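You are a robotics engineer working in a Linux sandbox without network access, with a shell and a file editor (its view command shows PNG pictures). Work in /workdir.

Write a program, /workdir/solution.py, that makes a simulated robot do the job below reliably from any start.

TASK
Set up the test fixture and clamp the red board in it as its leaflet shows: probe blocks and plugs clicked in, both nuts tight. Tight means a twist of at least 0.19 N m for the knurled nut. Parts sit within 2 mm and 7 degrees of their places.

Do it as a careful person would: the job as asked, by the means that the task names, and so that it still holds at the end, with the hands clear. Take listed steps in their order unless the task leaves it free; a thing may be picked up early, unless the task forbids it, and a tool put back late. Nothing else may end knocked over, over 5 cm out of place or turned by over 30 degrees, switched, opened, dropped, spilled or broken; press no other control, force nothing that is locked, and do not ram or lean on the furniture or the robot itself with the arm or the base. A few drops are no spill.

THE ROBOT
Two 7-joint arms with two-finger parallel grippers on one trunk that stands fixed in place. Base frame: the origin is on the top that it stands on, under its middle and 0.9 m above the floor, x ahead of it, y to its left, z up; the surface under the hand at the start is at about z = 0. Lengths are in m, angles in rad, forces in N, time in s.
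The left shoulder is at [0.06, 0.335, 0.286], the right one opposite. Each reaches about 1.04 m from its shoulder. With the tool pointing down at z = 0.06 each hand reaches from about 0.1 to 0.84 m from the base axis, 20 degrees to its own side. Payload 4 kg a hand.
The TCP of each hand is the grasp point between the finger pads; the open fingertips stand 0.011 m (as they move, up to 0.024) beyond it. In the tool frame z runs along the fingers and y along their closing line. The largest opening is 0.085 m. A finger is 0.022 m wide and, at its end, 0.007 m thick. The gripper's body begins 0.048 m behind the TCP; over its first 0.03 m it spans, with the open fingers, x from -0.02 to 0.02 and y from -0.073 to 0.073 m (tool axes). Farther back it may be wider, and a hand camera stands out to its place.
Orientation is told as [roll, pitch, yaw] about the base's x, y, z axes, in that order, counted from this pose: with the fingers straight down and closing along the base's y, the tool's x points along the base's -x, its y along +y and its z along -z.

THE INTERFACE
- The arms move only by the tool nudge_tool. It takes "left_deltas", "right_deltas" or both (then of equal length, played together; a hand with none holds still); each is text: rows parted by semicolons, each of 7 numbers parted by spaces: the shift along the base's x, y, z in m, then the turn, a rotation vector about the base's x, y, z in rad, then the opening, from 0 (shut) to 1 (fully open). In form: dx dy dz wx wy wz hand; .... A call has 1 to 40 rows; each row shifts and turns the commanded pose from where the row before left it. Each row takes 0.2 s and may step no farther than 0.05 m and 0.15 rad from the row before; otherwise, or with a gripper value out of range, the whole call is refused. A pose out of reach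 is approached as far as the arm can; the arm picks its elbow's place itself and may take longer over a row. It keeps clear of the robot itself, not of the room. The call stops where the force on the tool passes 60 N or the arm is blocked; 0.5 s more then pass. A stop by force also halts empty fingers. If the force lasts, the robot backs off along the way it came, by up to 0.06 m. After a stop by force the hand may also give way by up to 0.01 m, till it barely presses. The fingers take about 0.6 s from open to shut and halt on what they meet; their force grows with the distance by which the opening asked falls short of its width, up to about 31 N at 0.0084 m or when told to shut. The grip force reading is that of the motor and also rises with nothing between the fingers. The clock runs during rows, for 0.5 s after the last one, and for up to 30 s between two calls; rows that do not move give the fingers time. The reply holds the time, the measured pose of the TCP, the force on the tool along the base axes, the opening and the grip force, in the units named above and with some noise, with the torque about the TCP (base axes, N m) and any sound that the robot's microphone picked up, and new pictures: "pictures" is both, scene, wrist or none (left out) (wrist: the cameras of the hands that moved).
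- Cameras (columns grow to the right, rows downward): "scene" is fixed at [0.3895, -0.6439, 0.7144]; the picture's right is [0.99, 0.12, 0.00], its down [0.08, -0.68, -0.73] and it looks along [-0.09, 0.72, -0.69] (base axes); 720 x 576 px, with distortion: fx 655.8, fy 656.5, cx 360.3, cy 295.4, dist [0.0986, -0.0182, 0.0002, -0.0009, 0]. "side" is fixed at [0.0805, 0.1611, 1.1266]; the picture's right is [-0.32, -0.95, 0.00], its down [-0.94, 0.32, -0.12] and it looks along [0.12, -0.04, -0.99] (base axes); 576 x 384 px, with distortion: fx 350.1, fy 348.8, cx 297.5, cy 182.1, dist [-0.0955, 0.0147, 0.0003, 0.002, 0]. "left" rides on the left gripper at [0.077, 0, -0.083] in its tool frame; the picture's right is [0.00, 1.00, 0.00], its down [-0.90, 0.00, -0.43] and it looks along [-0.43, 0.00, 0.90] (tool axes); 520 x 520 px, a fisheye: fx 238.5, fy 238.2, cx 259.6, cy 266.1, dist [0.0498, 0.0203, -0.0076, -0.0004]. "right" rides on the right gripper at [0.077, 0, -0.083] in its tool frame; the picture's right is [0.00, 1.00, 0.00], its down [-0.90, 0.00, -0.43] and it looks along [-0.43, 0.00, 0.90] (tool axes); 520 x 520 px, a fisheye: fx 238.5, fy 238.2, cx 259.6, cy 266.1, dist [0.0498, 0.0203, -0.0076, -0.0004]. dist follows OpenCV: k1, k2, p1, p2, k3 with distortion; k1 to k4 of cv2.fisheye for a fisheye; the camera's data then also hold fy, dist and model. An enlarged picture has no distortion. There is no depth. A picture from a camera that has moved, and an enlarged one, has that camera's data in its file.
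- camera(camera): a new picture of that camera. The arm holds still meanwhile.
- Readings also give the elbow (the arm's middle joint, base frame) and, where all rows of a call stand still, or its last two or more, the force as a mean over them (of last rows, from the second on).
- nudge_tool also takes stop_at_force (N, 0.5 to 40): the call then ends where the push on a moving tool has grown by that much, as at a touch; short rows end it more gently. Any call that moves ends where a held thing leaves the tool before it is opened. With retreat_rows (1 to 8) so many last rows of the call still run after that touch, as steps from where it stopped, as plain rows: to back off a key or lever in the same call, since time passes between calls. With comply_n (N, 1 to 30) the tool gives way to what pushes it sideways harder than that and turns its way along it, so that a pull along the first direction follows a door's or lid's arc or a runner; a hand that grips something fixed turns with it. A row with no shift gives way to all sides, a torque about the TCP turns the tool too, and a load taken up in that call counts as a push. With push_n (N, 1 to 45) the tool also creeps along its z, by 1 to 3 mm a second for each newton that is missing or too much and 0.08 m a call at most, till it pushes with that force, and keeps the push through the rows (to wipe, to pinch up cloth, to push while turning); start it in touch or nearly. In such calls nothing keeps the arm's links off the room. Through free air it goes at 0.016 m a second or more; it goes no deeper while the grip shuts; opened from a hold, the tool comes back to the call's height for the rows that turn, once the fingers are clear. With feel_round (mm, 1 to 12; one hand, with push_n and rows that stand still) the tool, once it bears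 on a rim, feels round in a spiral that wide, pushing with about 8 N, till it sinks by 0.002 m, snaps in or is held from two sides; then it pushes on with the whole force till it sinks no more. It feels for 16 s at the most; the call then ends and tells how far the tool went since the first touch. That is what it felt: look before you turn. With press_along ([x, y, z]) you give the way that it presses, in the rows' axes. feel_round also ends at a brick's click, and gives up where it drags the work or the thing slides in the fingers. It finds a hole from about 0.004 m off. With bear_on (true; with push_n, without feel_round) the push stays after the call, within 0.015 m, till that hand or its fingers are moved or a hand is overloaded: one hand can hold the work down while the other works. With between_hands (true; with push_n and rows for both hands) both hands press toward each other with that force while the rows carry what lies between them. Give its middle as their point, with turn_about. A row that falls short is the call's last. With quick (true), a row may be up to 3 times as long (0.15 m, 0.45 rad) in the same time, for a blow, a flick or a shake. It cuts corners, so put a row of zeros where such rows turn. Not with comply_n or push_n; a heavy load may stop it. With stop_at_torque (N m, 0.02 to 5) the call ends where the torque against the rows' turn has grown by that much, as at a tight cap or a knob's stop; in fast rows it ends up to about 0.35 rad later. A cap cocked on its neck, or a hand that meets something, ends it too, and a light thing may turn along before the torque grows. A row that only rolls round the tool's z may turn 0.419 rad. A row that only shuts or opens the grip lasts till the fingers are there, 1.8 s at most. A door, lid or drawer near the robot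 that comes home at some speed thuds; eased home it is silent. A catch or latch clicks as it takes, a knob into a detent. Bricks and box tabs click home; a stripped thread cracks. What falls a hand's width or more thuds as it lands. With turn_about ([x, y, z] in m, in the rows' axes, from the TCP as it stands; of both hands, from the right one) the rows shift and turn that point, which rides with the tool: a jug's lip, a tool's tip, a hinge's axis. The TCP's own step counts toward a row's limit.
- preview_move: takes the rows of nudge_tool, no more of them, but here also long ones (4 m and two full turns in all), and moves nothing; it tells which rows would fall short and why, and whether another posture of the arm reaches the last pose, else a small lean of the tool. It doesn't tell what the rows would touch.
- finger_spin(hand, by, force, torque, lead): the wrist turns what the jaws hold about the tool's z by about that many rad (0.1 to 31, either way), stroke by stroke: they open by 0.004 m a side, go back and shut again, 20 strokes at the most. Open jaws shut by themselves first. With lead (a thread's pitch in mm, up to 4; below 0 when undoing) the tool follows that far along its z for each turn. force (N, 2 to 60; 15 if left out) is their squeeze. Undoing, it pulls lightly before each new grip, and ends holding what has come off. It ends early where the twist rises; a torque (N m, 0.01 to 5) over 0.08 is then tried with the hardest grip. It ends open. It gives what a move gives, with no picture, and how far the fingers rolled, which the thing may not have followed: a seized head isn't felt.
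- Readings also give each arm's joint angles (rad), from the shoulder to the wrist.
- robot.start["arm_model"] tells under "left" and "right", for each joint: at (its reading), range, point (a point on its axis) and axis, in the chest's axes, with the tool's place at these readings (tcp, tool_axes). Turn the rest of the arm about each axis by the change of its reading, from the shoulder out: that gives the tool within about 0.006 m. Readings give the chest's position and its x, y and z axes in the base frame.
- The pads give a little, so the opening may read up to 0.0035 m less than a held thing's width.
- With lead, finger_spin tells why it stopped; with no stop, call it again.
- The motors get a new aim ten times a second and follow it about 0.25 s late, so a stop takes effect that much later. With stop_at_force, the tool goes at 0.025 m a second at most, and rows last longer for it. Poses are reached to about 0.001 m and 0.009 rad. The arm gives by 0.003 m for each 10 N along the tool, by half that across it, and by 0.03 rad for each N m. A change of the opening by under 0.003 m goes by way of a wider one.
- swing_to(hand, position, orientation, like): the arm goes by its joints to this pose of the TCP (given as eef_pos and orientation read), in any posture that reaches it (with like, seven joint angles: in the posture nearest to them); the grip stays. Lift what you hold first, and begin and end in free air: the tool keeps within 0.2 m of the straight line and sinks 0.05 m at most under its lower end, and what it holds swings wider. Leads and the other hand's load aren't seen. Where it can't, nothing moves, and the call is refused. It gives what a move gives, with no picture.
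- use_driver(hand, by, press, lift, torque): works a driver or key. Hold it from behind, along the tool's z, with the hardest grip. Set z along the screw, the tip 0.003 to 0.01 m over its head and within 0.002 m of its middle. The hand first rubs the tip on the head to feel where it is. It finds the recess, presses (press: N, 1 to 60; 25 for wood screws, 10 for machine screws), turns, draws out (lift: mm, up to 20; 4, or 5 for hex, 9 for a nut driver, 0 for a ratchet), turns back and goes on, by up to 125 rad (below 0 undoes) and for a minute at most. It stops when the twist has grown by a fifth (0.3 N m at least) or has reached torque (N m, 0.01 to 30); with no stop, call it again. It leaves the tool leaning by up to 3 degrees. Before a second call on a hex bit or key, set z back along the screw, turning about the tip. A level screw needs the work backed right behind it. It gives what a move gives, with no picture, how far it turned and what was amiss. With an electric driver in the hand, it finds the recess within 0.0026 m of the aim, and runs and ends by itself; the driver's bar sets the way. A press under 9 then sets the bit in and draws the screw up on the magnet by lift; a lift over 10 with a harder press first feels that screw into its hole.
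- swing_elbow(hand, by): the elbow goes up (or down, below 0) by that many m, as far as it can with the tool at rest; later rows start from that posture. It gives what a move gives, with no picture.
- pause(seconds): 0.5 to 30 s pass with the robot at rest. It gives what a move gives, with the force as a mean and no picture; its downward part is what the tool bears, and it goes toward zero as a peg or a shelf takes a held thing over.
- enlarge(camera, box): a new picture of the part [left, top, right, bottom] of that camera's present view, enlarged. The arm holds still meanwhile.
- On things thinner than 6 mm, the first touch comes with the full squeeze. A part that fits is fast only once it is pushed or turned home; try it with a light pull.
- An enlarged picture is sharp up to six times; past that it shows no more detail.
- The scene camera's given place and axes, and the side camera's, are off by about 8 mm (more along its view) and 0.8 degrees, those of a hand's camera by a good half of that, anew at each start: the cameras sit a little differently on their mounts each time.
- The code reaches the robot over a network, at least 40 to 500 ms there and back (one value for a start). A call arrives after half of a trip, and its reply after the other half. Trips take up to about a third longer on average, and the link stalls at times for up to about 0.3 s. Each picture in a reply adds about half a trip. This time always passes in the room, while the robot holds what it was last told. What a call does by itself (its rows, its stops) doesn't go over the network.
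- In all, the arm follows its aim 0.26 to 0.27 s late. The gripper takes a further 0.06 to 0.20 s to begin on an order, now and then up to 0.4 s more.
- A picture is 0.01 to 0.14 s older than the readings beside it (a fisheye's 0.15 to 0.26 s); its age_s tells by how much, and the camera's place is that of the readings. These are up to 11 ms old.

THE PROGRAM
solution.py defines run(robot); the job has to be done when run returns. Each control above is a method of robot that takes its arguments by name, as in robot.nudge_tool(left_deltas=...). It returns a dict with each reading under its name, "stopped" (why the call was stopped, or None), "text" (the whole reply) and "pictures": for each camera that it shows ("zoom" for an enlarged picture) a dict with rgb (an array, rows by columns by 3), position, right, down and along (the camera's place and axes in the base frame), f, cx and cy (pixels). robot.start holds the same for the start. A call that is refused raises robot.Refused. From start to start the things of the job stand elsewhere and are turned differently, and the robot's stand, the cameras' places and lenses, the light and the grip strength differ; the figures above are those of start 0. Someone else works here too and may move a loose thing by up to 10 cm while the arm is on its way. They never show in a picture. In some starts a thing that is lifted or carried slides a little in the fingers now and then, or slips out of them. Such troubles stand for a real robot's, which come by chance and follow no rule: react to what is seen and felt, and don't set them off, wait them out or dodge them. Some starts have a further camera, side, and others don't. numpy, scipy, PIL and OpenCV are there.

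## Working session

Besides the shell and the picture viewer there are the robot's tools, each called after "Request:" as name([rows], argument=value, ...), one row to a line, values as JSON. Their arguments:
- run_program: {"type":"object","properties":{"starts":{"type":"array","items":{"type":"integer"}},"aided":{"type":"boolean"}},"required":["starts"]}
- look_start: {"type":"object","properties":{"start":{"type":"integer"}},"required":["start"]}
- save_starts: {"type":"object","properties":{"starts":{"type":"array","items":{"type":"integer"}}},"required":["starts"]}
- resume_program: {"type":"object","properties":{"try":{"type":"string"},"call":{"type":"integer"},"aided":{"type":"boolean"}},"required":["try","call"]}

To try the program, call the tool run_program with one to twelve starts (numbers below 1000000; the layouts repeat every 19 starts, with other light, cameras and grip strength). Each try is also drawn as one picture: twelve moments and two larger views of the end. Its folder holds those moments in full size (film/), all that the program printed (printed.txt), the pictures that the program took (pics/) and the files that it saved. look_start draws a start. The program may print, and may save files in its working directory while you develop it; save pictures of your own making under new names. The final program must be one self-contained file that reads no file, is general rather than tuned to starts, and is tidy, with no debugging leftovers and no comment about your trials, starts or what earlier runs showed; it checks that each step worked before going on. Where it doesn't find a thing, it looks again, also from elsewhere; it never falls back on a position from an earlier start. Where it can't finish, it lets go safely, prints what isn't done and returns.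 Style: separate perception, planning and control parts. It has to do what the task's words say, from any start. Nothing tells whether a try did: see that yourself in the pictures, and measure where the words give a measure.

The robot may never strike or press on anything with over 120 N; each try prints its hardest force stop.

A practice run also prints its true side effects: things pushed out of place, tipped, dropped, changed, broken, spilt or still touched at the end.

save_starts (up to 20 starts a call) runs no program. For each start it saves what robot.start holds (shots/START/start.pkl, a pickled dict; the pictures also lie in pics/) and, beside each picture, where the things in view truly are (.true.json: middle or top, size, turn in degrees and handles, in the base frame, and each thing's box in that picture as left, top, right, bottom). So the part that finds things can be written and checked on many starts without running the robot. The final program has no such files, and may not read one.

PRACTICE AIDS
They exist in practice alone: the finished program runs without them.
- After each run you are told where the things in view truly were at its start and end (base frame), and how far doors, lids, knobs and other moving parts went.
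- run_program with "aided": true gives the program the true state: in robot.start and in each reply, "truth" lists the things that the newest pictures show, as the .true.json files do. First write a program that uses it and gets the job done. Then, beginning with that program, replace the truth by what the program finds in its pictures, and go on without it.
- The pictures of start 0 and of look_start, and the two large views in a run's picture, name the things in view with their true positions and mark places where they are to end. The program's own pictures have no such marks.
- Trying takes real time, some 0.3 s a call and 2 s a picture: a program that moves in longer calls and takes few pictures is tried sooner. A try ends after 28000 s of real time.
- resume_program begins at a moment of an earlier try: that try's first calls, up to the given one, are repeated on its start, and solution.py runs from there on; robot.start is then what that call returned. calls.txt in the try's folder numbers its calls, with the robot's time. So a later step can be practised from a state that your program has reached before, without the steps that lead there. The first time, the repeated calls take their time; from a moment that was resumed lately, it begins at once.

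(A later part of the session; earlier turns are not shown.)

View /tmp/m.png

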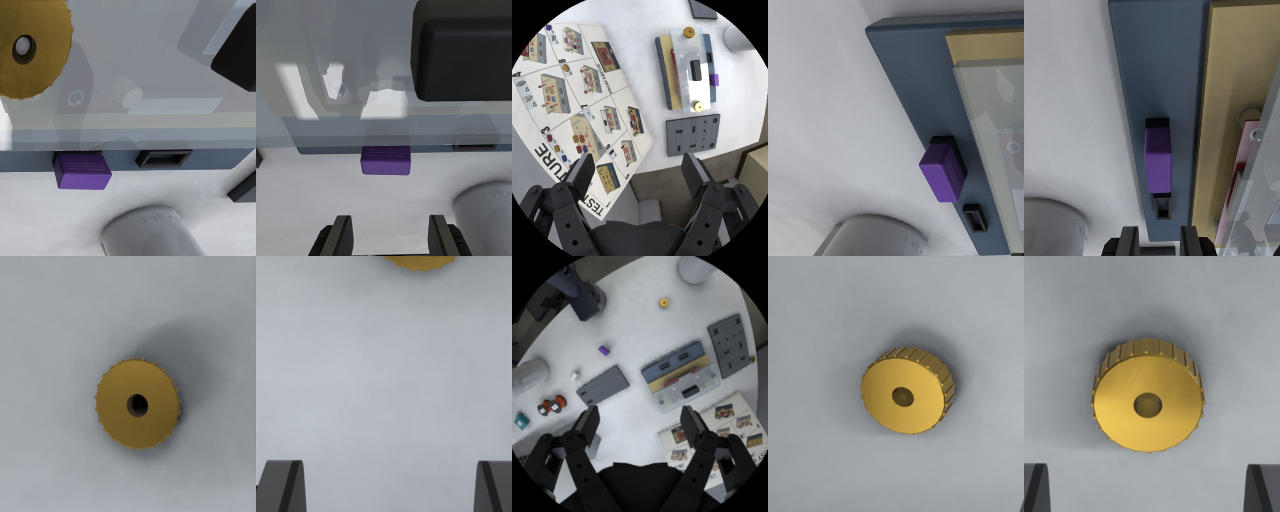

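Request:
run_program(starts=[310,311,312,313,314,315,316,317,318,322])

```text
start 310: the program ran to its end; ended at 1444 s after 520 calls; force stops 0; side effects: none; picture: runs/040_start310/film.png
truly, at the start (base frame, m): test fixture middle [0.362, 0.13, 0.047], turned -90.0 degrees; locating pin middle [0.566, 0.395, 0.016], turned -134.0 degrees; support post middle [0.169, 0.468, 0.012], turned -178.0 degrees; stop sleeve middle [0.191, 0.359, 0.02], turned 111.0 degrees; locating pin middle [0.473, 0.415, 0.006], turned -85.0 degrees; support post middle [0.377, 0.289, 0.012], turned -103.0 degrees; stop sleeve middle [0.144, 0.247, 0.02], turned 74.0 degrees; sensor board middle [0.166, -0.007, 0.014], turned -48.0 degrees; pressure plate middle [0.436, -0.145, 0.026], turned 56.0 degrees; probe block middle [0.483, 0.197, 0.012], turned -104.0 degrees; probe block middle [0.45, 0.278, 0.012], turned 109.0 degrees; probe block middle [0.142, 0.117, 0.012], turned 39.0 degrees; probe block middle [0.504, 0.152, 0.012], turned 1.0 degrees; knurled nut middle [0.221, 0.132, 0.008], turned -55.0 degrees; knurled nut middle [0.378, 0.459, 0.021], turned -46.0 degrees; coding plug middle [0.095, -0.124, 0.016], turned 163.0 degrees
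truly, at the end (base frame, m): test fixture middle [0.361, 0.13, 0.047], turned -90.0 degrees; locating pin middle [0.348, 0.185, 0.043], turned -71.0 degrees; support post middle [0.347, 0.074, 0.039], turned 149.0 degrees; stop sleeve middle [0.38, 0.038, 0.056], turned 63.0 degrees; locating pin middle [0.412, 0.074, 0.043], turned -101.0 degrees; support post middle [0.411, 0.186, 0.039], turned -103.0 degrees; stop sleeve middle [0.379, 0.222, 0.056], turned 45.0 degrees; sensor board middle [0.38, 0.129, 0.059], turned -90.0 degrees; pressure plate middle [0.379, 0.13, 0.08], turned 90.0 degrees; probe block middle [0.398, 0.154, 0.04], turned -90.0 degrees; probe block middle [0.398, 0.106, 0.04], turned 90.0 degrees; probe block middle [0.36, 0.154, 0.04], turned 90.0 degrees; probe block middle [0.36, 0.106, 0.04], turned 90.0 degrees; knurled nut middle [0.38, 0.038, 0.091], turned -83.0 degrees; knurled nut middle [0.379, 0.222, 0.091], turned -113.0 degrees; coding plug middle [0.295, 0.163, 0.044], turned 90.0 degrees
Done: the board is clamped in the fixture.

start 311: the program ran to its end; ended at 1124 s after 410 calls; force stops 0; side effects: none; picture: runs/040_start311/film.png
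truly, at the start (base frame, m): test fixture middle [0.312, 0.08, 0.047], turned -90.0 degrees; locating pin middle [0.431, 0.125, 0.016], turned 160.0 degrees; support post middle [0.462, 0.247, 0.012], turned 63.0 degrees; stop sleeve middle [0.455, 0.337, 0.02], turned -77.0 degrees; locating pin middle [-0.002, 0.195, 0.016], turned 131.0 degrees; support post middle [0.432, -0.058, 0.012], turned -138.0 degrees; stop sleeve middle [0.095, -0.073, 0.02], turned 103.0 degrees; sensor board middle [0.134, 0.153, 0.007], turned 99.0 degrees; pressure plate middle [0.43, -0.251, 0.026], turned 4.0 degrees; probe block middle [0.451, 0.389, 0.012], turned 76.0 degrees; probe block middle [0.43, 0.203, 0.012], turned -46.0 degrees; probe block middle [0.396, 0.414, 0.012], turned -168.0 degrees; probe block middle [0.17, 0.285, 0.012], turned 104.0 degrees; knurled nut middle [0.146, 0.371, 0.008], turned -100.0 degrees; knurled nut middle [0.122, 0.276, 0.008], turned -80.0 degrees; coding plug middle [0.405, -0.104, 0.016], turned 97.0 degrees
truly, at the end (base frame, m): test fixture middle [0.312, 0.08, 0.047], turned -90.0 degrees; locating pin middle [0.362, 0.024, 0.043], turned 160.0 degrees; support post middle [0.298, 0.024, 0.039], turned 63.0 degrees; stop sleeve middle [0.33, -0.012, 0.056], turned -112.0 degrees; locating pin middle [0.298, 0.136, 0.043], turned 85.0 degrees; support post middle [0.362, 0.136, 0.039], turned -123.0 degrees; stop sleeve middle [0.33, 0.172, 0.056], turned 146.0 degrees; sensor board middle [0.331, 0.08, 0.059], turned -90.0 degrees; pressure plate middle [0.33, 0.079, 0.08], turned 90.0 degrees; probe block middle [0.349, 0.104, 0.04], turned 90.0 degrees; probe block middle [0.349, 0.056, 0.04], turned -90.0 degrees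; probe block middle [0.311, 0.104, 0.04], turned 90.0 degrees; probe block middle [0.311, 0.056, 0.04], turned 90.0 degrees; knurled nut middle [0.33, -0.012, 0.091], turned -180.0 degrees; knurled nut middle [0.33, 0.172, 0.091], turned -127.0 degrees; coding plug middle [0.246, 0.114, 0.044], turned 90.0 degrees
Done: the board is clamped in the fixture.

start 312: the program ran to its end; ended at 1052 s after 419 calls; force stops 0; side effects: none; picture: runs/040_start312/film.png
truly, at the start (base frame, m): test fixture middle [0.362, 0.13, 0.047], turned -90.0 degrees; locating pin middle [0.53, 0.25, 0.016], turned 111.0 degrees; support post middle [0.13, 0.354, 0.012], turned 8.0 degrees; stop sleeve middle [0.315, 0.465, 0.02], turned -41.0 degrees; locating pin middle [0.538, 0.434, 0.016], turned -88.0 degrees; support post middle [0.354, 0.405, 0.016], turned -110.0 degrees; stop sleeve middle [0.507, 0.103, 0.02], turned 30.0 degrees; sensor board middle [0.183, 0.168, 0.007], turned -27.0 degrees; pressure plate middle [0.411, -0.184, 0.026], turned -111.0 degrees; probe block middle [0.52, 0.315, 0.012], turned -71.0 degrees; probe block middle [0.1, 0.396, 0.012], turned -165.0 degrees; probe block middle [0.484, 0.256, 0.012], turned 90.0 degrees; probe block middle [0.076, 0.194, 0.012], turned -109.0 degrees; knurled nut middle [0.499, 0.176, 0.008], turned 2.0 degrees; knurled nut middle [0.415, 0.336, 0.02], turned 1.0 degrees; coding plug middle [0.482, -0.019, 0.016], turned 125.0 degrees
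truly, at the end (base frame, m): test fixture middle [0.362, 0.13, 0.047], turned -90.0 degrees; locating pin middle [0.348, 0.186, 0.043], turned 126.0 degrees; support post middle [0.412, 0.186, 0.039], turned -38.0 degrees; stop sleeve middle [0.38, 0.038, 0.056], turned -117.0 degrees; locating pin middle [0.412, 0.074, 0.043], turned -133.0 degrees; support post middle [0.348, 0.075, 0.039], turned -169.0 degrees; stop sleeve middle [0.381, 0.222, 0.056], turned 40.0 degrees; sensor board middle [0.381, 0.13, 0.059], turned -90.0 degrees; pressure plate middle [0.38, 0.13, 0.08], turned -90.0 degrees; probe block middle [0.399, 0.154, 0.04], turned -91.0 degrees; probe block middle [0.399, 0.106, 0.04], turned 90.0 degrees; probe block middle [0.361, 0.154, 0.04], turned 90.0 degrees; probe block middle [0.361, 0.106, 0.04], turned -90.0 degrees; knurled nut middle [0.38, 0.222, 0.091], turned -25.0 degrees; knurled nut middle [0.38, 0.038, 0.091], turned -144.0 degrees; coding plug middle [0.296, 0.164, 0.044], turned 90.0 degrees
Done: the board is clamped in the fixture.

start 313: the program ran to its end; ended at 1104 s after 399 calls; force stops 0; side effects: none; picture: runs/040_start313/film.png
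truly, at the start (base frame, m): test fixture middle [0.362, 0.13, 0.047], turned -90.0 degrees; locating pin middle [0.176, 0.197, 0.016], turned -36.0 degrees; support post middle [0.133, 0.244, 0.012], turned -60.0 degrees; stop sleeve middle [0.232, 0.123, 0.02], turned 145.0 degrees; locating pin middle [0.26, 0.473, 0.016], turned -123.0 degrees; support post middle [0.406, 0.254, 0.006], turned 2.0 degrees; stop sleeve middle [0.483, 0.208, 0.02], turned 7.0 degrees; sensor board middle [0.229, -0.068, 0.016], turned 15.0 degrees; pressure plate middle [0.426, -0.165, 0.026], turned -97.0 degrees; probe block middle [0.157, 0.336, 0.012], turned 14.0 degrees; probe block middle [0.184, 0.41, 0.012], turned 147.0 degrees; probe block middle [0.485, 0.041, 0.012], turned -108.0 degrees; probe block middle [0.495, 0.372, 0.012], turned 48.0 degrees; knurled nut middle [0.174, 0.141, 0.008], turned -95.0 degrees; knurled nut middle [0.234, 0.269, 0.008], turned 160.0 degrees; coding plug middle [0.268, -0.275, 0.016], turned 157.0 degrees
truly, at the end (base frame, m): test fixture middle [0.362, 0.13, 0.047], turned -90.0 degrees; locating pin middle [0.412, 0.074, 0.043], turned -65.0 degrees; support post middle [0.348, 0.074, 0.039], turned 16.0 degrees; stop sleeve middle [0.38, 0.222, 0.056], turned 127.0 degrees; locating pin middle [0.348, 0.186, 0.043], turned 132.0 degrees; support post middle [0.412, 0.186, 0.039], turned 23.0 degrees; stop sleeve middle [0.38, 0.038, 0.056], turned 6.0 degrees; sensor board middle [0.38, 0.13, 0.059], turned -90.0 degrees; pressure plate middle [0.38, 0.13, 0.08], turned -90.0 degrees; probe block middle [0.399, 0.154, 0.04], turned -90.0 degrees; probe block middle [0.399, 0.106, 0.04], turned 90.0 degrees; probe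 block middle [0.361, 0.154, 0.04], turned -90.0 degrees; probe block middle [0.361, 0.106, 0.04], turned 90.0 degrees; knurled nut middle [0.38, 0.038, 0.091], turned -152.0 degrees; knurled nut middle [0.38, 0.222, 0.091], turned 115.0 degrees; coding plug middle [0.296, 0.164, 0.044], turned -90.0 degrees
Done: the board is clamped in the fixture.

start 314: the program ran to its end; ended at 992 s after 397 calls; force stops 0; side effects: none; picture: runs/040_start314/film.png
truly, at the start (base frame, m): test fixture middle [0.328, 0.454, 0.047], turned -90.0 degrees; locating pin middle [0.1, 0.571, 0.016], turned -128.0 degrees; support post middle [0.115, 0.531, 0.012], turned 159.0 degrees; stop sleeve middle [0.466, 0.647, 0.02], turned 95.0 degrees; locating pin middle [0.05, 0.685, 0.016], turned -166.0 degrees; support post middle [0.39, 0.771, 0.012], turned -133.0 degrees; stop sleeve middle [0.013, 0.564, 0.02], turned -29.0 degrees; sensor board middle [0.16, 0.192, 0.02], turned 79.0 degrees; pressure plate middle [0.324, 0.193, 0.026], turned -85.0 degrees; probe block middle [0.077, 0.745, 0.012], turned 162.0 degrees; probe block middle [0.443, 0.698, 0.012], turned -158.0 degrees; probe block middle [0.168, 0.428, 0.012], turned 156.0 degrees; probe block middle [-0.004, 0.614, 0.012], turned -115.0 degrees; knurled nut middle [0.403, 0.602, 0.008], turned -19.0 degrees; knurled nut middle [0.195, 0.757, 0.008], turned -50.0 degrees; coding plug middle [0.149, 0.306, 0.016], turned -93.0 degrees
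truly, at the end (base frame, m): test fixture middle [0.328, 0.453, 0.047], turned -90.0 degrees; locating pin middle [0.314, 0.509, 0.043], turned 141.0 degrees; support post middle [0.379, 0.509, 0.039], turned 28.0 degrees; stop sleeve middle [0.346, 0.545, 0.056], turned 97.0 degrees; locating pin middle [0.378, 0.397, 0.043], turned 119.0 degrees; support post middle [0.314, 0.397, 0.039], turned -162.0 degrees; stop sleeve middle [0.345, 0.361, 0.056], turned -132.0 degrees; sensor board middle [0.346, 0.453, 0.059], turned -90.0 degrees; pressure plate middle [0.346, 0.453, 0.08], turned -90.0 degrees; probe block middle [0.365, 0.477, 0.04], turned 90.0 degrees; probe block middle [0.365, 0.429, 0.04], turned 90.0 degrees; probe block middle [0.327, 0.477, 0.04], turned 90.0 degrees; probe block middle [0.327, 0.429, 0.04], turned -90.0 degrees; knurled nut middle [0.345, 0.361, 0.091], turned -78.0 degrees; knurled nut middle [0.347, 0.545, 0.091], turned -110.0 degrees; coding plug middle [0.263, 0.488, 0.044], turned -90.0 degrees
Done: the board is clamped in the fixture.

start 315: the program ran to its end; ended at 1053 s after 368 calls; force stops 0; side effects: none; picture: runs/040_start315/film.png
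truly, at the start (base frame, m): test fixture middle [0.312, 0.08, 0.047], turned -90.0 degrees; locating pin middle [0.187, 0.104, 0.016], turned 148.0 degrees; support post middle [0.094, 0.091, 0.012], turned 10.0 degrees; stop sleeve middle [0.446, 0.186, 0.02], turned -167.0 degrees; locating pin middle [0.172, 0.201, 0.016], turned 51.0 degrees; support post middle [0.213, 0.218, 0.012], turned -146.0 degrees; stop sleeve middle [0.286, 0.226, 0.02], turned 174.0 degrees; sensor board middle [0.215, -0.158, 0.02], turned -90.0 degrees; pressure plate middle [0.478, -0.211, 0.026], turned -28.0 degrees; probe block middle [0.521, 0.374, 0.012], turned -150.0 degrees; probe block middle [0.464, 0.271, 0.012], turned 145.0 degrees; probe block middle [0.136, 0.286, 0.012], turned 173.0 degrees; probe block middle [0.187, 0.146, 0.012], turned 55.0 degrees; knurled nut middle [0.442, 0.119, 0.008], turned 63.0 degrees; knurled nut middle [0.129, 0.164, 0.008], turned 42.0 degrees; coding plug middle [0.098, -0.156, 0.016], turned 51.0 degrees
truly, at the end (base frame, m): test fixture middle [0.312, 0.08, 0.047], turned -90.0 degrees; locating pin middle [0.298, 0.136, 0.043], turned 134.0 degrees; support post middle [0.298, 0.024, 0.039], turned -80.0 degrees; stop sleeve middle [0.33, 0.171, 0.056], turned 175.0 degrees; locating pin middle [0.362, 0.024, 0.043], turned 22.0 degrees; support post middle [0.362, 0.136, 0.039], turned -160.0 degrees; stop sleeve middle [0.33, -0.012, 0.056], turned 152.0 degrees; sensor board middle [0.33, 0.08, 0.059], turned -90.0 degrees; pressure plate middle [0.33, 0.079, 0.08], turned -90.0 degrees; probe block middle [0.349, 0.104, 0.04], turned 90.0 degrees; probe block middle [0.349, 0.056, 0.04], turned 90.0 degrees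; probe block middle [0.311, 0.104, 0.04], turned 90.0 degrees; probe block middle [0.311, 0.056, 0.04], turned 90.0 degrees; knurled nut middle [0.33, 0.172, 0.091], turned 50.0 degrees; knurled nut middle [0.33, -0.012, 0.091], turned -12.0 degrees; coding plug middle [0.246, 0.114, 0.044], turned -90.0 degrees
Done: the board is clamped in the fixture.

start 316: the program ran to its end; ended at 906 s after 377 calls; force stops 0; side effects: none; picture: runs/040_start316/film.png
truly, at the start (base frame, m): test fixture middle [0.362, 0.13, 0.047], turned -90.0 degrees; locating pin middle [0.539, 0.138, 0.016], turned -147.0 degrees; support post middle [0.543, 0.197, 0.012], turned 1.0 degrees; stop sleeve middle [0.219, 0.238, 0.02], turned 22.0 degrees; locating pin middle [0.183, 0.301, 0.016], turned -24.0 degrees; support post middle [0.537, 0.234, 0.012], turned -155.0 degrees; stop sleeve middle [0.493, 0.119, 0.02], turned 146.0 degrees; sensor board middle [0.211, -0.098, 0.02], turned 104.0 degrees; pressure plate middle [0.441, -0.141, 0.026], turned 102.0 degrees; probe block middle [0.17, 0.256, 0.012], turned 178.0 degrees; probe block middle [0.499, 0.28, 0.012], turned -57.0 degrees; probe block middle [0.229, 0.097, 0.012], turned -154.0 degrees; probe block middle [0.187, 0.166, 0.012], turned -24.0 degrees; knurled nut middle [0.266, 0.332, 0.021], turned -58.0 degrees; knurled nut middle [0.387, 0.426, 0.021], turned 20.0 degrees; coding plug middle [0.219, 0.008, 0.016], turned 18.0 degrees
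truly, at the end (base frame, m): test fixture middle [0.362, 0.13, 0.047], turned -90.0 degrees; locating pin middle [0.348, 0.186, 0.043], turned -132.0 degrees; support post middle [0.412, 0.186, 0.039], turned 1.0 degrees; stop sleeve middle [0.38, 0.222, 0.056], turned 5.0 degrees; locating pin middle [0.412, 0.074, 0.043], turned 21.0 degrees; support post middle [0.347, 0.074, 0.039], turned -155.0 degrees; stop sleeve middle [0.38, 0.038, 0.056], turned 147.0 degrees; sensor board middle [0.38, 0.129, 0.059], turned -90.0 degrees; pressure plate middle [0.38, 0.129, 0.08], turned 90.0 degrees; probe block middle [0.399, 0.154, 0.04], turned 90.0 degrees; probe block middle [0.399, 0.106, 0.04], turned -90.0 degrees; probe block middle [0.361, 0.154, 0.04], turned -90.0 degrees; probe block middle [0.361, 0.106, 0.04], turned -90.0 degrees; knurled nut middle [0.38, 0.222, 0.091], turned -99.0 degrees; knurled nut middle [0.38, 0.038, 0.091], turned -71.0 degrees; coding plug middle [0.296, 0.164, 0.044], turned 90.0 degrees
Done: the board is clamped in the fixture.

start 317: the program ran to its end; ended at 1063 s after 477 calls; force stops 0; side effects: none; picture: runs/040_start317/film.png
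truly, at the start (base frame, m): test fixture middle [0.362, 0.23, 0.047], turned -90.0 degrees; locating pin middle [0.479, 0.306, 0.016], turned -70.0 degrees; support post middle [0.146, 0.326, 0.012], turned 98.0 degrees; stop sleeve middle [0.513, 0.374, 0.02], turned 92.0 degrees; locating pin middle [0.128, 0.241, 0.016], turned -101.0 degrees; support post middle [0.25, 0.301, 0.012], turned -90.0 degrees; stop sleeve middle [0.21, 0.258, 0.02], turned 133.0 degrees; sensor board middle [0.146, 0.101, 0.007], turned 12.0 degrees; pressure plate middle [0.449, -0.039, 0.026], turned -90.0 degrees; probe block middle [0.497, 0.5, 0.012], turned 174.0 degrees; probe block middle [0.516, 0.544, 0.012], turned -71.0 degrees; probe block middle [0.227, 0.212, 0.012], turned 83.0 degrees; probe block middle [0.267, 0.561, 0.012], turned -132.0 degrees; knurled nut middle [0.172, 0.517, 0.008], turned -63.0 degrees; knurled nut middle [0.208, 0.415, 0.008], turned -30.0 degrees; coding plug middle [0.121, -0.169, 0.016], turned -91.0 degrees
truly, at the end (base frame, m): test fixture middle [0.362, 0.23, 0.047], turned -90.0 degrees; locating pin middle [0.412, 0.174, 0.043], turned -85.0 degrees; support post middle [0.348, 0.174, 0.039], turned 54.0 degrees; stop sleeve middle [0.38, 0.138, 0.056], turned 62.0 degrees; locating pin middle [0.348, 0.286, 0.043], turned -113.0 degrees; support post middle [0.411, 0.286, 0.039], turned -106.0 degrees; stop sleeve middle [0.38, 0.322, 0.056], turned 111.0 degrees; sensor board middle [0.379, 0.23, 0.059], turned -90.0 degrees; pressure plate middle [0.38, 0.229, 0.08], turned -90.0 degrees; probe block middle [0.399, 0.254, 0.04], turned 90.0 degrees; probe block middle [0.399, 0.206, 0.04], turned -90.0 degrees;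 probe block middle [0.361, 0.254, 0.04], turned 90.0 degrees; probe block middle [0.361, 0.206, 0.04], turned 90.0 degrees; knurled nut middle [0.38, 0.138, 0.091], turned 153.0 degrees; knurled nut middle [0.38, 0.322, 0.091], turned -76.0 degrees; coding plug middle [0.296, 0.264, 0.044], turned -90.0 degrees
Done: the board is clamped in the fixture.

start 318: the program ran to its end; ended at 995 s after 388 calls; force stops 0; side effects: none; picture: runs/040_start318/film.png
truly, at the start (base frame, m): test fixture middle [0.362, 0.23, 0.047], turned -90.0 degrees; locating pin middle [0.248, 0.085, 0.016], turned -67.0 degrees; support post middle [0.117, 0.469, 0.012], turned -127.0 degrees; stop sleeve middle [0.187, 0.327, 0.02], turned 18.0 degrees; locating pin middle [0.149, 0.391, 0.016], turned -49.0 degrees; support post middle [0.528, 0.401, 0.012], turned 11.0 degrees; stop sleeve middle [0.338, 0.571, 0.02], turned 172.0 degrees; sensor board middle [0.356, 0.024, 0.02], turned -96.0 degrees; pressure plate middle [0.488, -0.067, 0.026], turned 97.0 degrees; probe block middle [0.527, 0.477, 0.012], turned 106.0 degrees; probe block middle [0.191, 0.401, 0.012], turned 139.0 degrees; probe block middle [0.227, 0.257, 0.012], turned 17.0 degrees; probe block middle [0.156, 0.247, 0.012], turned 163.0 degrees; knurled nut middle [0.216, 0.482, 0.008], turned 95.0 degrees; knurled nut middle [0.49, 0.537, 0.008], turned 127.0 degrees; coding plug middle [0.213, 0.008, 0.016], turned -123.0 degrees
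truly, at the end (base frame, m): test fixture middle [0.361, 0.229, 0.047], turned -90.0 degrees; locating pin middle [0.411, 0.173, 0.043], turned -75.0 degrees; support post middle [0.348, 0.174, 0.039], turned -142.0 degrees; stop sleeve middle [0.379, 0.138, 0.056], turned -9.0 degrees; locating pin middle [0.347, 0.285, 0.043], turned -74.0 degrees; support post middle [0.412, 0.285, 0.039], turned -3.0 degrees; stop sleeve middle [0.38, 0.321, 0.056], turned 127.0 degrees; sensor board middle [0.38, 0.229, 0.059], turned -90.0 degrees; pressure plate middle [0.38, 0.23, 0.08], turned 90.0 degrees; probe block middle [0.398, 0.253, 0.04], turned 90.0 degrees; probe block middle [0.398, 0.205, 0.04], turned 90.0 degrees; probe block middle [0.36, 0.253, 0.04], turned 90.0 degrees; probe block middle [0.36, 0.205, 0.04], turned 90.0 degrees; knurled nut middle [0.38, 0.321, 0.091], turned 37.0 degrees; knurled nut middle [0.379, 0.137, 0.091], turned 38.0 degrees; coding plug middle [0.296, 0.264, 0.044], turned -90.0 degrees
Done: the board is clamped in the fixture.

start 322: the program ran to its end; ended at 856 s after 545 calls; force stops 0; side effects: none; picture: runs/040_start322/film.png
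truly, at the start (base frame, m): test fixture middle [0.262, 0.43, 0.047], turned -90.0 degrees; locating pin middle [0.352, 0.782, 0.016], turned 98.0 degrees; support post middle [0.155, 0.772, 0.012], turned 72.0 degrees; stop sleeve middle [0.099, 0.749, 0.02], turned 158.0 degrees; locating pin middle [0.221, 0.767, 0.016], turned -57.0 degrees; support post middle [0.252, 0.261, 0.012], turned 53.0 degrees; stop sleeve middle [0.037, 0.645, 0.02], turned -61.0 degrees; sensor board middle [0.068, 0.477, 0.007], turned 173.0 degrees; pressure plate middle [0.323, 0.111, 0.026], turned -84.0 degrees; probe block middle [0.047, 0.706, 0.012], turned -113.0 degrees; probe block middle [0.375, 0.437, 0.012], turned 109.0 degrees; probe block middle [0.089, 0.682, 0.012], turned 95.0 degrees; probe block middle [0.118, 0.613, 0.012], turned 110.0 degrees; knurled nut middle [0.304, 0.682, 0.021], turned -177.0 degrees; knurled nut middle [0.275, 0.783, 0.008], turned 160.0 degrees; coding plug middle [0.231, 0.017, 0.016], turned 89.0 degrees
truly, at the end (base frame, m): test fixture middle [0.262, 0.43, 0.047], turned -90.0 degrees; locating pin middle [0.352, 0.782, 0.016], turned 98.0 degrees; support post middle [0.155, 0.772, 0.012], turned 72.0 degrees; stop sleeve middle [0.099, 0.749, 0.02], turned 158.0 degrees; locating pin middle [0.221, 0.767, 0.016], turned -57.0 degrees; support post middle [0.252, 0.261, 0.012], turned 53.0 degrees; stop sleeve middle [0.037, 0.645, 0.02], turned -61.0 degrees; sensor board middle [0.068, 0.477, 0.007], turned 173.0 degrees; pressure plate middle [0.323, 0.111, 0.026], turned -84.0 degrees; probe block middle [0.047, 0.706, 0.012], turned -113.0 degrees; probe block middle [0.375, 0.437, 0.012], turned 109.0 degrees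; probe block middle [0.089, 0.682, 0.012], turned 95.0 degrees; probe block middle [0.118, 0.613, 0.012], turned 110.0 degrees; knurled nut middle [0.304, 0.682, 0.021], turned -177.0 degrees; knurled nut middle [0.275, 0.783, 0.008], turned 160.0 degrees; coding plug middle [0.231, 0.017, 0.016], turned 89.0 degrees
Stopped (red probe block: the left hand was stopped on its way).
Not done: red probe block, yellow probe block, blue probe block, orange probe block, front locating pin, back locating pin, back support post, front support post, red board, left stop sleeve, right stop sleeve, pressure plate, left knurled nut, right knurled nut, purple plug, white plug.
```

```bash
cd /workdir && grep -v enlarge runs/040_start322/calls.txt | head -150 | awk '{printf "%s:%s:%s%s ", $1,$2,substr($4,1,3),$5}'; echo; cat src/f_control.py; cat dev/hooks.py; sed -n 50,200p dev/hooks_now.py
```

```text
1:4.2:nud 2:7.4:nud 3:7.5:cam 11:10.8:nud 12:10.9:cam 20:14.5:nud 21:14.6:cam 29:18.8:nud 30:20.9:nud 31:20.9:cam 39:26.2:nud 40:27.4:nud 41:33.2:nud 42:33.3:cam 50:36.3:nud 51:68.7:nud 53:71.7:nud 55:74.8:nud 57:76.9:nud 58:79.0:nud 60:81.0:nud 61:81.8:nud 62:82.7:nud 63:84.8:nud 65:87.6:nud 66:88.6:nud 67:89.7:nud 68:90.5:nud 69:91.4:nud 70:92.2:nud 71:93.1:nud 72:94.0:nud 73:94.8:nud 74:95.7:nud 75:96.5:nud 76:97.4:nud 77:98.2:nud 78:99.1:nud 79:99.9:nud 80:100.8:nud 81:101.6:nud 82:102.5:nud 83:103.3:nud 84:104.7:nud 85:105.6:nud 86:106.5:nud 87:107.5:nud 88:108.6:nud 89:109.8:nud 90:111.7:nud 91:114.6:nud 92:116.5:nud 93:117.3:nud 94:118.3:nud 95:119.2:nud 96:120.0:nud 97:121.8:nud 98:122.7:nud 99:123.5:nud 100:124.4:nud 101:125.2:nud 102:126.1:nud 103:126.9:nud 104:127.8:nud 105:128.6:nud 106:129.5:nud 107:130.3:nud 108:131.2:nud 109:132.0:nud 110:132.9:nud 111:133.8:nud 112:134.6:nud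 113:135.4:nud 114:136.3:nud 115:137.1:nud 116:138.2:nud 117:139.1:nud 118:140.3:nud 119:141.9:nud 120:142.8:nud 121:143.6:nud 122:144.5:nud 123:145.3:nud 124:146.2:nud 125:147.0:nud 126:147.9:nud 127:148.8:nud 128:149.6:nud 129:150.4:nud 130:151.3:nud 131:152.1:nud 132:153.0:nud 133:153.9:nud 134:154.7:nud 135:155.6:nud 136:156.6:nud 137:157.4:nud 138:158.3:nud 139:159.3:nud 140:160.2:nud 141:161.2:nud 142:162.1:nud 143:162.9:nud 144:164.4:nud 145:165.9:nud 146:166.8:nud 147:167.6:nud 148:168.4:nud 149:169.3:nud 150:170.1:nud 151:171.0:nud 152:171.8:nud 153:172.7:nud 154:173.5:nud 155:174.3:nud 156:175.5:nud 157:176.5:nud 158:177.3:nud 159:178.2:nud 160:179.0:nud 161:179.9:nud 162:180.7:nud 163:181.6:nud 164:182.4:nud 165:183.3:nud 166:184.1:nud 167:185.2:nud 168:186.0:nud 169:189.4:nud 170:193.7:nud 171:194.6:nud 172:195.5:nud 173:197.0:nud 174:197.9:nud 175:198.9:nud 176:199.8:nud 177:200.6:nud 178:201.9:nud 179:202.9:nud 180:203.7:nud 181:206.4:nud 182:208.5:nud 183:209.3:nud 184:210.2:nud 185:211.0:nud 186:212.2:nud 187:213.1:nud 188:214.0:nud 189:214.8:nud 190:215.7:nud 


# ======================================================================================================================
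# Control: one hand, its fingers and its camera
# ======================================================================================================================

LIGHT_PUSH = 6
THREAD_PITCH = 1
# The twists, in N m, that a nut is given: the lower one if the pads slip at the higher.  Both exceed the 0.19 asked for.
NUT_TWISTS = 0.3, 0.24


class Trouble(Exception):
    """A step did not go as planned."""


class Hand:
    """One arm with its gripper and its camera.

    held: the (shape, pose in the tool's frame) that it carries.
    catches: how many more catches were heard to take than to let go.  clicks: the same, for the push at hand.
    """

    def __init__(self, robot, side):
        self.robot, self.side = robot, side
        first, second = robot.start["arm_model"][side]["point"][:2]
        self.arm = Arm(np.array(robot.start["chest position"]) + [first[0], first[1], second[2]])
        self.lens = View(robot.start["pictures"][side])
        self.offset = (self.lens.given @ inverse(CAMERA))[:3, 3] - robot.start[f"{side}_eef_pos"]
        self.catches = self.clicks = 0
        self.read(robot.start)
        self.mount = np.eye(4)
        self.opening, self.held, self.gripped = FULL_OPENING, None, 0.0

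    def read(self, reply):
        rotation = Rotation.from_euler("xyz", reply[f"{self.side}_orientation"]).as_matrix() @ np.diag([-1, 1, -1])
        self.pose = frame(reply[f"{self.side}_eef_pos"] + self.offset, rotation)
        self.elbow = np.array(reply[f"{self.side}_elbow"])
        self.width = reply[f"{self.side}_grip_width"]
        self.report = reply["text"]
        return reply

    def call(self, control, **arguments):
        try:
            reply = control(**arguments)
        except self.robot.Refused as refusal:
            raise Trouble(f"the robot refused a call ({refusal})") from refusal
        sounds = " ".join(re.findall("heard:.*", reply["text"]))
        change = sounds.count("snap") - sounds.count("pop")
        self.catches, self.clicks = self.catches + change, self.clicks + change
        return reply

    def solids(self):
        return self.arm.solids(self.pose, self.elbow)

    def load(self):
        """What the hand carries, as a list of (shape, pose) pairs."""
        return [(self.held[0], self.pose @ self.held[1])] if self.held else []

    def effort(self, goal):
        """How far the arm has to pan and the wrist to spin to come to the goal."""
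        return np.abs(self.arm.state(goal) - self.arm.state(self.pose)) @ [2, 2, 2, 1, 1, 1]

    def play(self, poses, still=0, **options):
        """Moves through the poses, one row each, and then stands still for some rows.  Tells whether it got there."""
        steps = []
        for before, after in zip([self.pose, *poses], poses):
            distance, angle = gap(after, before)
            count = 1 + int(max(distance / ROW_SHIFT, angle / ROW_TURN) / 1.13)
            steps += [np.r_[(after - before)[:3, 3], turn_vector(after[:3, :3] @ before[:3, :3].T)] / count] * count
        rows = [" ".join(f"{v:.5f}" for v in (*step, self.opening / FULL_OPENING)) for step in steps + [np.zeros(6)] * still]
        for first in range(0, len(rows), 40):
            options[f"{self.side}_deltas"] = "; ".join(rows[first:first + 40])
            if self.read(self.call(self.robot.nudge_tool, **options))["stopped"] or "out of reach" in self.report:
                return False
        return True

    def line(self, goal, pace=ROW_SHIFT):
        """Poses one row apart on the straight line to the goal."""
        shift, swing = goal[:3, 3] - self.pose[:3, 3], turn_vector(goal[:3, :3] @ self.pose[:3, :3].T)
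        count = 1 + int(max(np.linalg.norm(shift) / pace, np.linalg.norm(swing) / ROW_TURN))
        return [frame(self.pose[:3, 3] + shift * k / count, turn(swing * k / count) @ self.pose[:3, :3])
                for k in range(1, count + 1)]

    def go(self, goal, pace=ROW_SHIFT, still=2, **options):
        return self.play(self.line(goal, pace), still, **options)

    def settle(self, goal, **options):
        """Goes slowly to the goal, and tries again where the joints' friction leaves it well off."""
        for _ in range(3):
            if not self.go(goal, 0.01, **options):
                return False
            distance, angle = gap(self.pose, goal)
            if distance < 1.6 * MM and angle < 0.012:
                break
        return True

    def grip(self, opening):
        self.opening = opening
        self.play([], still=1)

    def press(self, force, feel=None):
        """Pushes straight down with this force, feeling round for an opening within that many millimetres."""
        options = {"feel_round": feel} if feel else {}
        self.play([], still=5, push_n=force, press_along=[0, 0, -1], **options)

    def holds(self, width):
        """Whether something about this wide is between the pads."""
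        return "left the tool" not in self.report and abs(self.width - width) < 4.5 * MM

    def carries(self):
        return self.held is not None and self.holds(self.gripped)

    def check_hold(self):
        if not self.carries():
            raise Trouble("it slipped out of the fingers")

    def tighten(self, level):
        """Runs the held nut down its thread and tells whether it came to the wanted twist.  The fingers end open.

        The hand is kept over the stud, and no lower than the level at which the nut is home.
        """
        x, y, _ = self.pose[:3, 3]
        for twist in np.repeat(NUT_TWISTS, 3).tolist():
            self.read(self.call(self.robot.finger_spin, hand=self.side, by=31, lead=THREAD_PITCH, torque=twist))
            self.opening = self.width
            if "torque asked" in self.report or "nothing" in self.report:
                break
            upright = turn_onto(self.pose[:3, 2], -Z) @ self.pose[:3, :3]
            self.go(frame([x, y, max(self.pose[2, 3], level + 1 * MM)], upright), 0.01)
        return "torque asked" in self.report

    def raise_elbow(self):
        """Brings the elbow back up, if it has swung aside."""
        short = self.arm.elbows(self.pose[None])[0, 2] - self.elbow[2]
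        if short > 0.02:
            with contextlib.suppress(Trouble):
                self.read(self.call(self.robot.swing_elbow, hand=self.side, by=float(short)))

    def picture(self, box=None, cover=()):
        """A picture from the hand's camera, enlarged to the box if there is one."""
        if box is None:
            picture = self.call(self.robot.camera, camera=self.side)["pictures"][self.side]
        else:
            picture = self.call(self.robot.enlarge, camera=self.side, box=[int(v) for v in box])["pictures"]["zoom"]
        view = View(picture, self.mount, cover, self.lens.white)
        self.pose = view.given @ inverse(CAMERA)
        view.cover.append((fingers(self.width), self.pose))
        return view

    def pixels(self, points):
        self.lens.pose = self.pose @ CAMERA @ self.mount
        return self.lens.project(points).clip(0, len(self.lens.rgb))

    def box(self, middle, half):
        middle = np.clip(middle, half, len(self.lens.rgb) - half)
        return (*(middle - half), *(middle + half))

    def look(self, points, cover=()):
        """An enlarged picture of the region that holds the points."""
        pixels, size = self.pixels(points), len(self.lens.rgb)
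        half = np.clip(np.ptp(pixels, axis=0).max() / 2, size / 12, size / 2.5)
        return self.picture(self.box((pixels.min(0) + pixels.max(0)) / 2, half), cover)

    def tiles(self, points, cover=()):
        """Enlarged pictures that together show the points."""
        pixels = self.pixels(points)
        low, extent = pixels.min(0) - 8, np.ptp(pixels, axis=0) + 16
        counts = np.ceil(extent / 190)
        sizes = extent / counts
        return [self.picture(self.box(low + (cell + 0.5) * sizes, max(45, sizes.max() / 2 + 6)), cover)
                for cell in np.unique((pixels - low) // sizes, axis=0)]
"""development hooks, exec'd after the program: logging, overlays, checkpoints, truth-based survey"""
import time,pickle,re,sys,os,json,traceback
sys.path[:0]=['/workdir/dev','/workdir']
np.set_printoptions(precision=2,suppress=True,linewidth=170)
_out=open('out.txt','w',buffering=1); _t0=time.time(); _S={'n':0,'t':0,'k':0}
def log(*a): print(f"[{_S['n']} {_S['t']:.0f}s]",*a,file=_out)
def mm(v): return np.round(np.asarray(v)*1000,1)
def dpose(a,b): return f"{mm(a[:3,3]-b[:3,3])} {np.round(np.degrees(turn_vector(a[:3,:3]@b[:3,:3].T)),1)}"
_plain=re.compile(r"^(t|(left|right)_(eef_pos|orientation|contact_force|torque|grip_width|gripper_force|joint angles|elbow|mean force)|chest \w+|(left|right) joints allow.*):")
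class Spy:
    def __init__(s,r): s.r=r; s.start=r.start; s.Refused=r.Refused; s.truth=r.start.get('truth')
    def __getattr__(s,name):
        f=getattr(s.r,name)
        def call(**kw):
            _S['n']+=1
            r=f(**kw); _S['t']=r.get('t',_S['t'])
            if r.get('truth'): s.truth=r['truth']
            if name in('enlarge','camera') and 'heard' in r['text']: log('    look',re.findall('heard.*',r['text']))
            if name not in('enlarge','camera'):
                side=kw.get('hand') or ('left' if 'left_deltas' in kw else 'right')
                extra=[l for l in r['text'].split('\n') if not _plain.match(l)]
                o={k:v for k,v in kw.items() if 'deltas' not in k}
                if VERBOSE or extra or r['stopped']:
                    n=kw.get(side+'_deltas','').count(';')+1
                    log('   ',name[:6],side[0],n,o or '',mm(r.get(side+'_eef_pos',0)),'F',r.get(side+'_contact_force'),'w',r.get(side+'_grip_width'),*( [r.get(side+'_joint angles')] if n>6 or extra else []),' | '.join(extra).replace('; the commanded pose is now the measured one',''))
            return r
        return call
def overlay(tag,views,shape,pose):
    for v in views:
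        im=np.clip((v.rgb/255.)**0.7*270,0,255).astype(np.uint8)
        for u in Outline(v,shape,pose).pixels: cv2.circle(im,(int(u[0]*16),int(u[1]*16)),14,(0,255,0),-1,cv2.LINE_AA,4)
        _S['k']+=1; cv2.imwrite(f"o{_S['k']:03d}_{tag}.jpg",im[...,::-1])
def wrap(owner,name,after=None,before=None):
    f=owner[name] if isinstance(owner,dict) else getattr(owner,name)
    def g(*a,**k):
        if before: before(*a,**k)
        r=f(*a,**k)
        if after: after(r,*a,**k)
        return r
    if isinstance(owner,dict): owner[name]=g
    else: setattr(owner,name,g)
G=globals()
exec(open('/workdir/dev/hooks_now.py').read())
wrap(World,'check_catches',lambda r,w,heard,last:(w.open_catches or any(p.rechecks for p in w.parts)) and log('CATCHES',heard,w.open_catches,[p.rechecks for p in w.parts if p.kind.clicks]))
NUT_TEST=False
def _after_work(r,job):
    w=job.world
    checkpoint(job,None)
    for part in [p for p in w.parts if p.kind is NUT]*NUT_TEST:
        part.pose=w.seat(part); part.failed_grips=[]; tr=w.plan(part,job.busy.arm); hand=job.hands[w.arms.index(tr.arm)]
        job.make_way(hand,np.array([tr.pick]),0.1); job.sits(part,job.inspect(hand,part,tr,0.04)); part.pose=w.seat(part)
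        job.take(hand,part,tr.grip); log('NUT TEST',part.name)
        def nut_yaw():
            hand.picture(); T=_S['spy'].truth
            if not T: return None
            T=T['things'] if isinstance(T,dict) else T
            t=min(T,key=lambda t:np.linalg.norm(t['centre']-hand.pose[:3,3])); return t['yaw'],[t['yaw'] for t in T if 'fixture' in t['name']]
        rows=[f"start {nut_yaw()}"]
        for tq in (0.3,0.3,0.4,0.5,0.6,0.75):
            r=hand.read(hand.robot.finger_spin(hand=hand.side,by=3,lead=1,torque=tq)); hand.opening=hand.width
            rows.append(f"{tq}: {nut_yaw()} {'asked' if 'torque asked' in r['text'] else 'NOT'}")
            if 'crack' in r['text'] or 'torque asked' not in r['text']: break
        log('NUT ROLL',' '.join(rows))
        job.let_go(hand,part)
wrap(Job,'work',_after_work)
def _last_look(r,job):
    try: job.circle(job.busy,around(FIXTURE,job.world.fixture,0.01),[0.3],[])
    except Trouble: pass
wrap(Job,'withdraw',_last_look)
DROPS=0
_play=Hand.play; _dropped=set(); _rng=[]
wrap(Job,'fit',None,lambda job,part:_S.update(part=part))
def _drop_play(hand,poses,still=0,**options):
    part=_S.get('part')
    if not _rng: _rng.append(np.random.default_rng(int(abs(hand.lens.rgb.sum()))))
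    if DROPS and hand.held and len(poses)>6 and not options and part not in _dropped:
        _dropped.add(part)
        if _rng[0].random()<DROPS:
            k=int(_rng[0].integers(2,min(len(poses)-2,36))); rows=[]
            for j,(a,b) in enumerate(zip([hand.pose,*poses],poses[:k+3])):
                rows.append(" ".join(f"{v:.5f}" for v in (*(b-a)[:3,3],*turn_vector(b[:3,:3]@a[:3,:3].T),0 if j<k else (hand.gripped+0.012)/FULL_OPENING)))
            log('DROP',part.name,k,len(poses),mm(poses[k][:3,3]))
            hand.read(hand.robot.nudge_tool(**{hand.side+'_deltas':'; '.join(rows)})); hand.grip(0); return False
    return _play(hand,poses,still,**options)
Hand.play=_drop_play
FAKE_POP=False
def _fake(r,job,part):
    y=job.world.middle[1,3]; name='front support post' if 0.11<y<0.125 else 'white plug' if 0.2<y<0.25 else None
    if FAKE_POP and part.seated and name==part.name and not _S.get('faked'): _S['faked']=1; job.busy.catches-=1; log('FAKE POP')
wrap(Job,'fit',_fake)
_run=run
def run(robot):
    spy=_S['spy']=Spy(robot)
    try:
        if RESUME:
            folder=os.path.dirname(RESUME); ck=pickle.load(open(RESUME,'rb')); _S['n']=int(re.findall(r'ck(\d+)',RESUME)[0])
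            spy.start=pickle.load(open(folder+'/start.pkl','rb')); pickle.dump(spy.start,open('start.pkl','wb'))
            def survey(job):
                w=job.world; r=spy.pause(seconds=0.5)
                w.fixture,w.middle,w.area,w.doubts,job.eyes,job.busy=ck['fixture'],ck['middle'],ck['area'],ck['doubts'],ck['eyes'],job.hands[ck['busy']]
                w.furnishings=[(FURN[k],p) for k,p in ck['furn']]
                for p,d in zip(w.parts,ck['parts']): p.__dict__.update(d)
                for h,d in zip(job.hands,ck['hands']): h.__dict__.update(d); h.read(r)
            Job.survey=survey
        else: pickle.dump(dict(robot.start),open('start.pkl','wb'))
        _run(spy)
    except Exception: log(traceback.format_exc()); print('EXCEPTION')
    log('END',f'real {time.time()-_t0:.0f}')
STOP_GOES=5
if STOP_GOES: Job.GOES=STOP_GOES
STOP_AFTER='orange probe block'
def _stop(r,job,part):
    if part.seated and part.name==STOP_AFTER: Job.GOES=0
wrap(Job,'fit',_stop)
```

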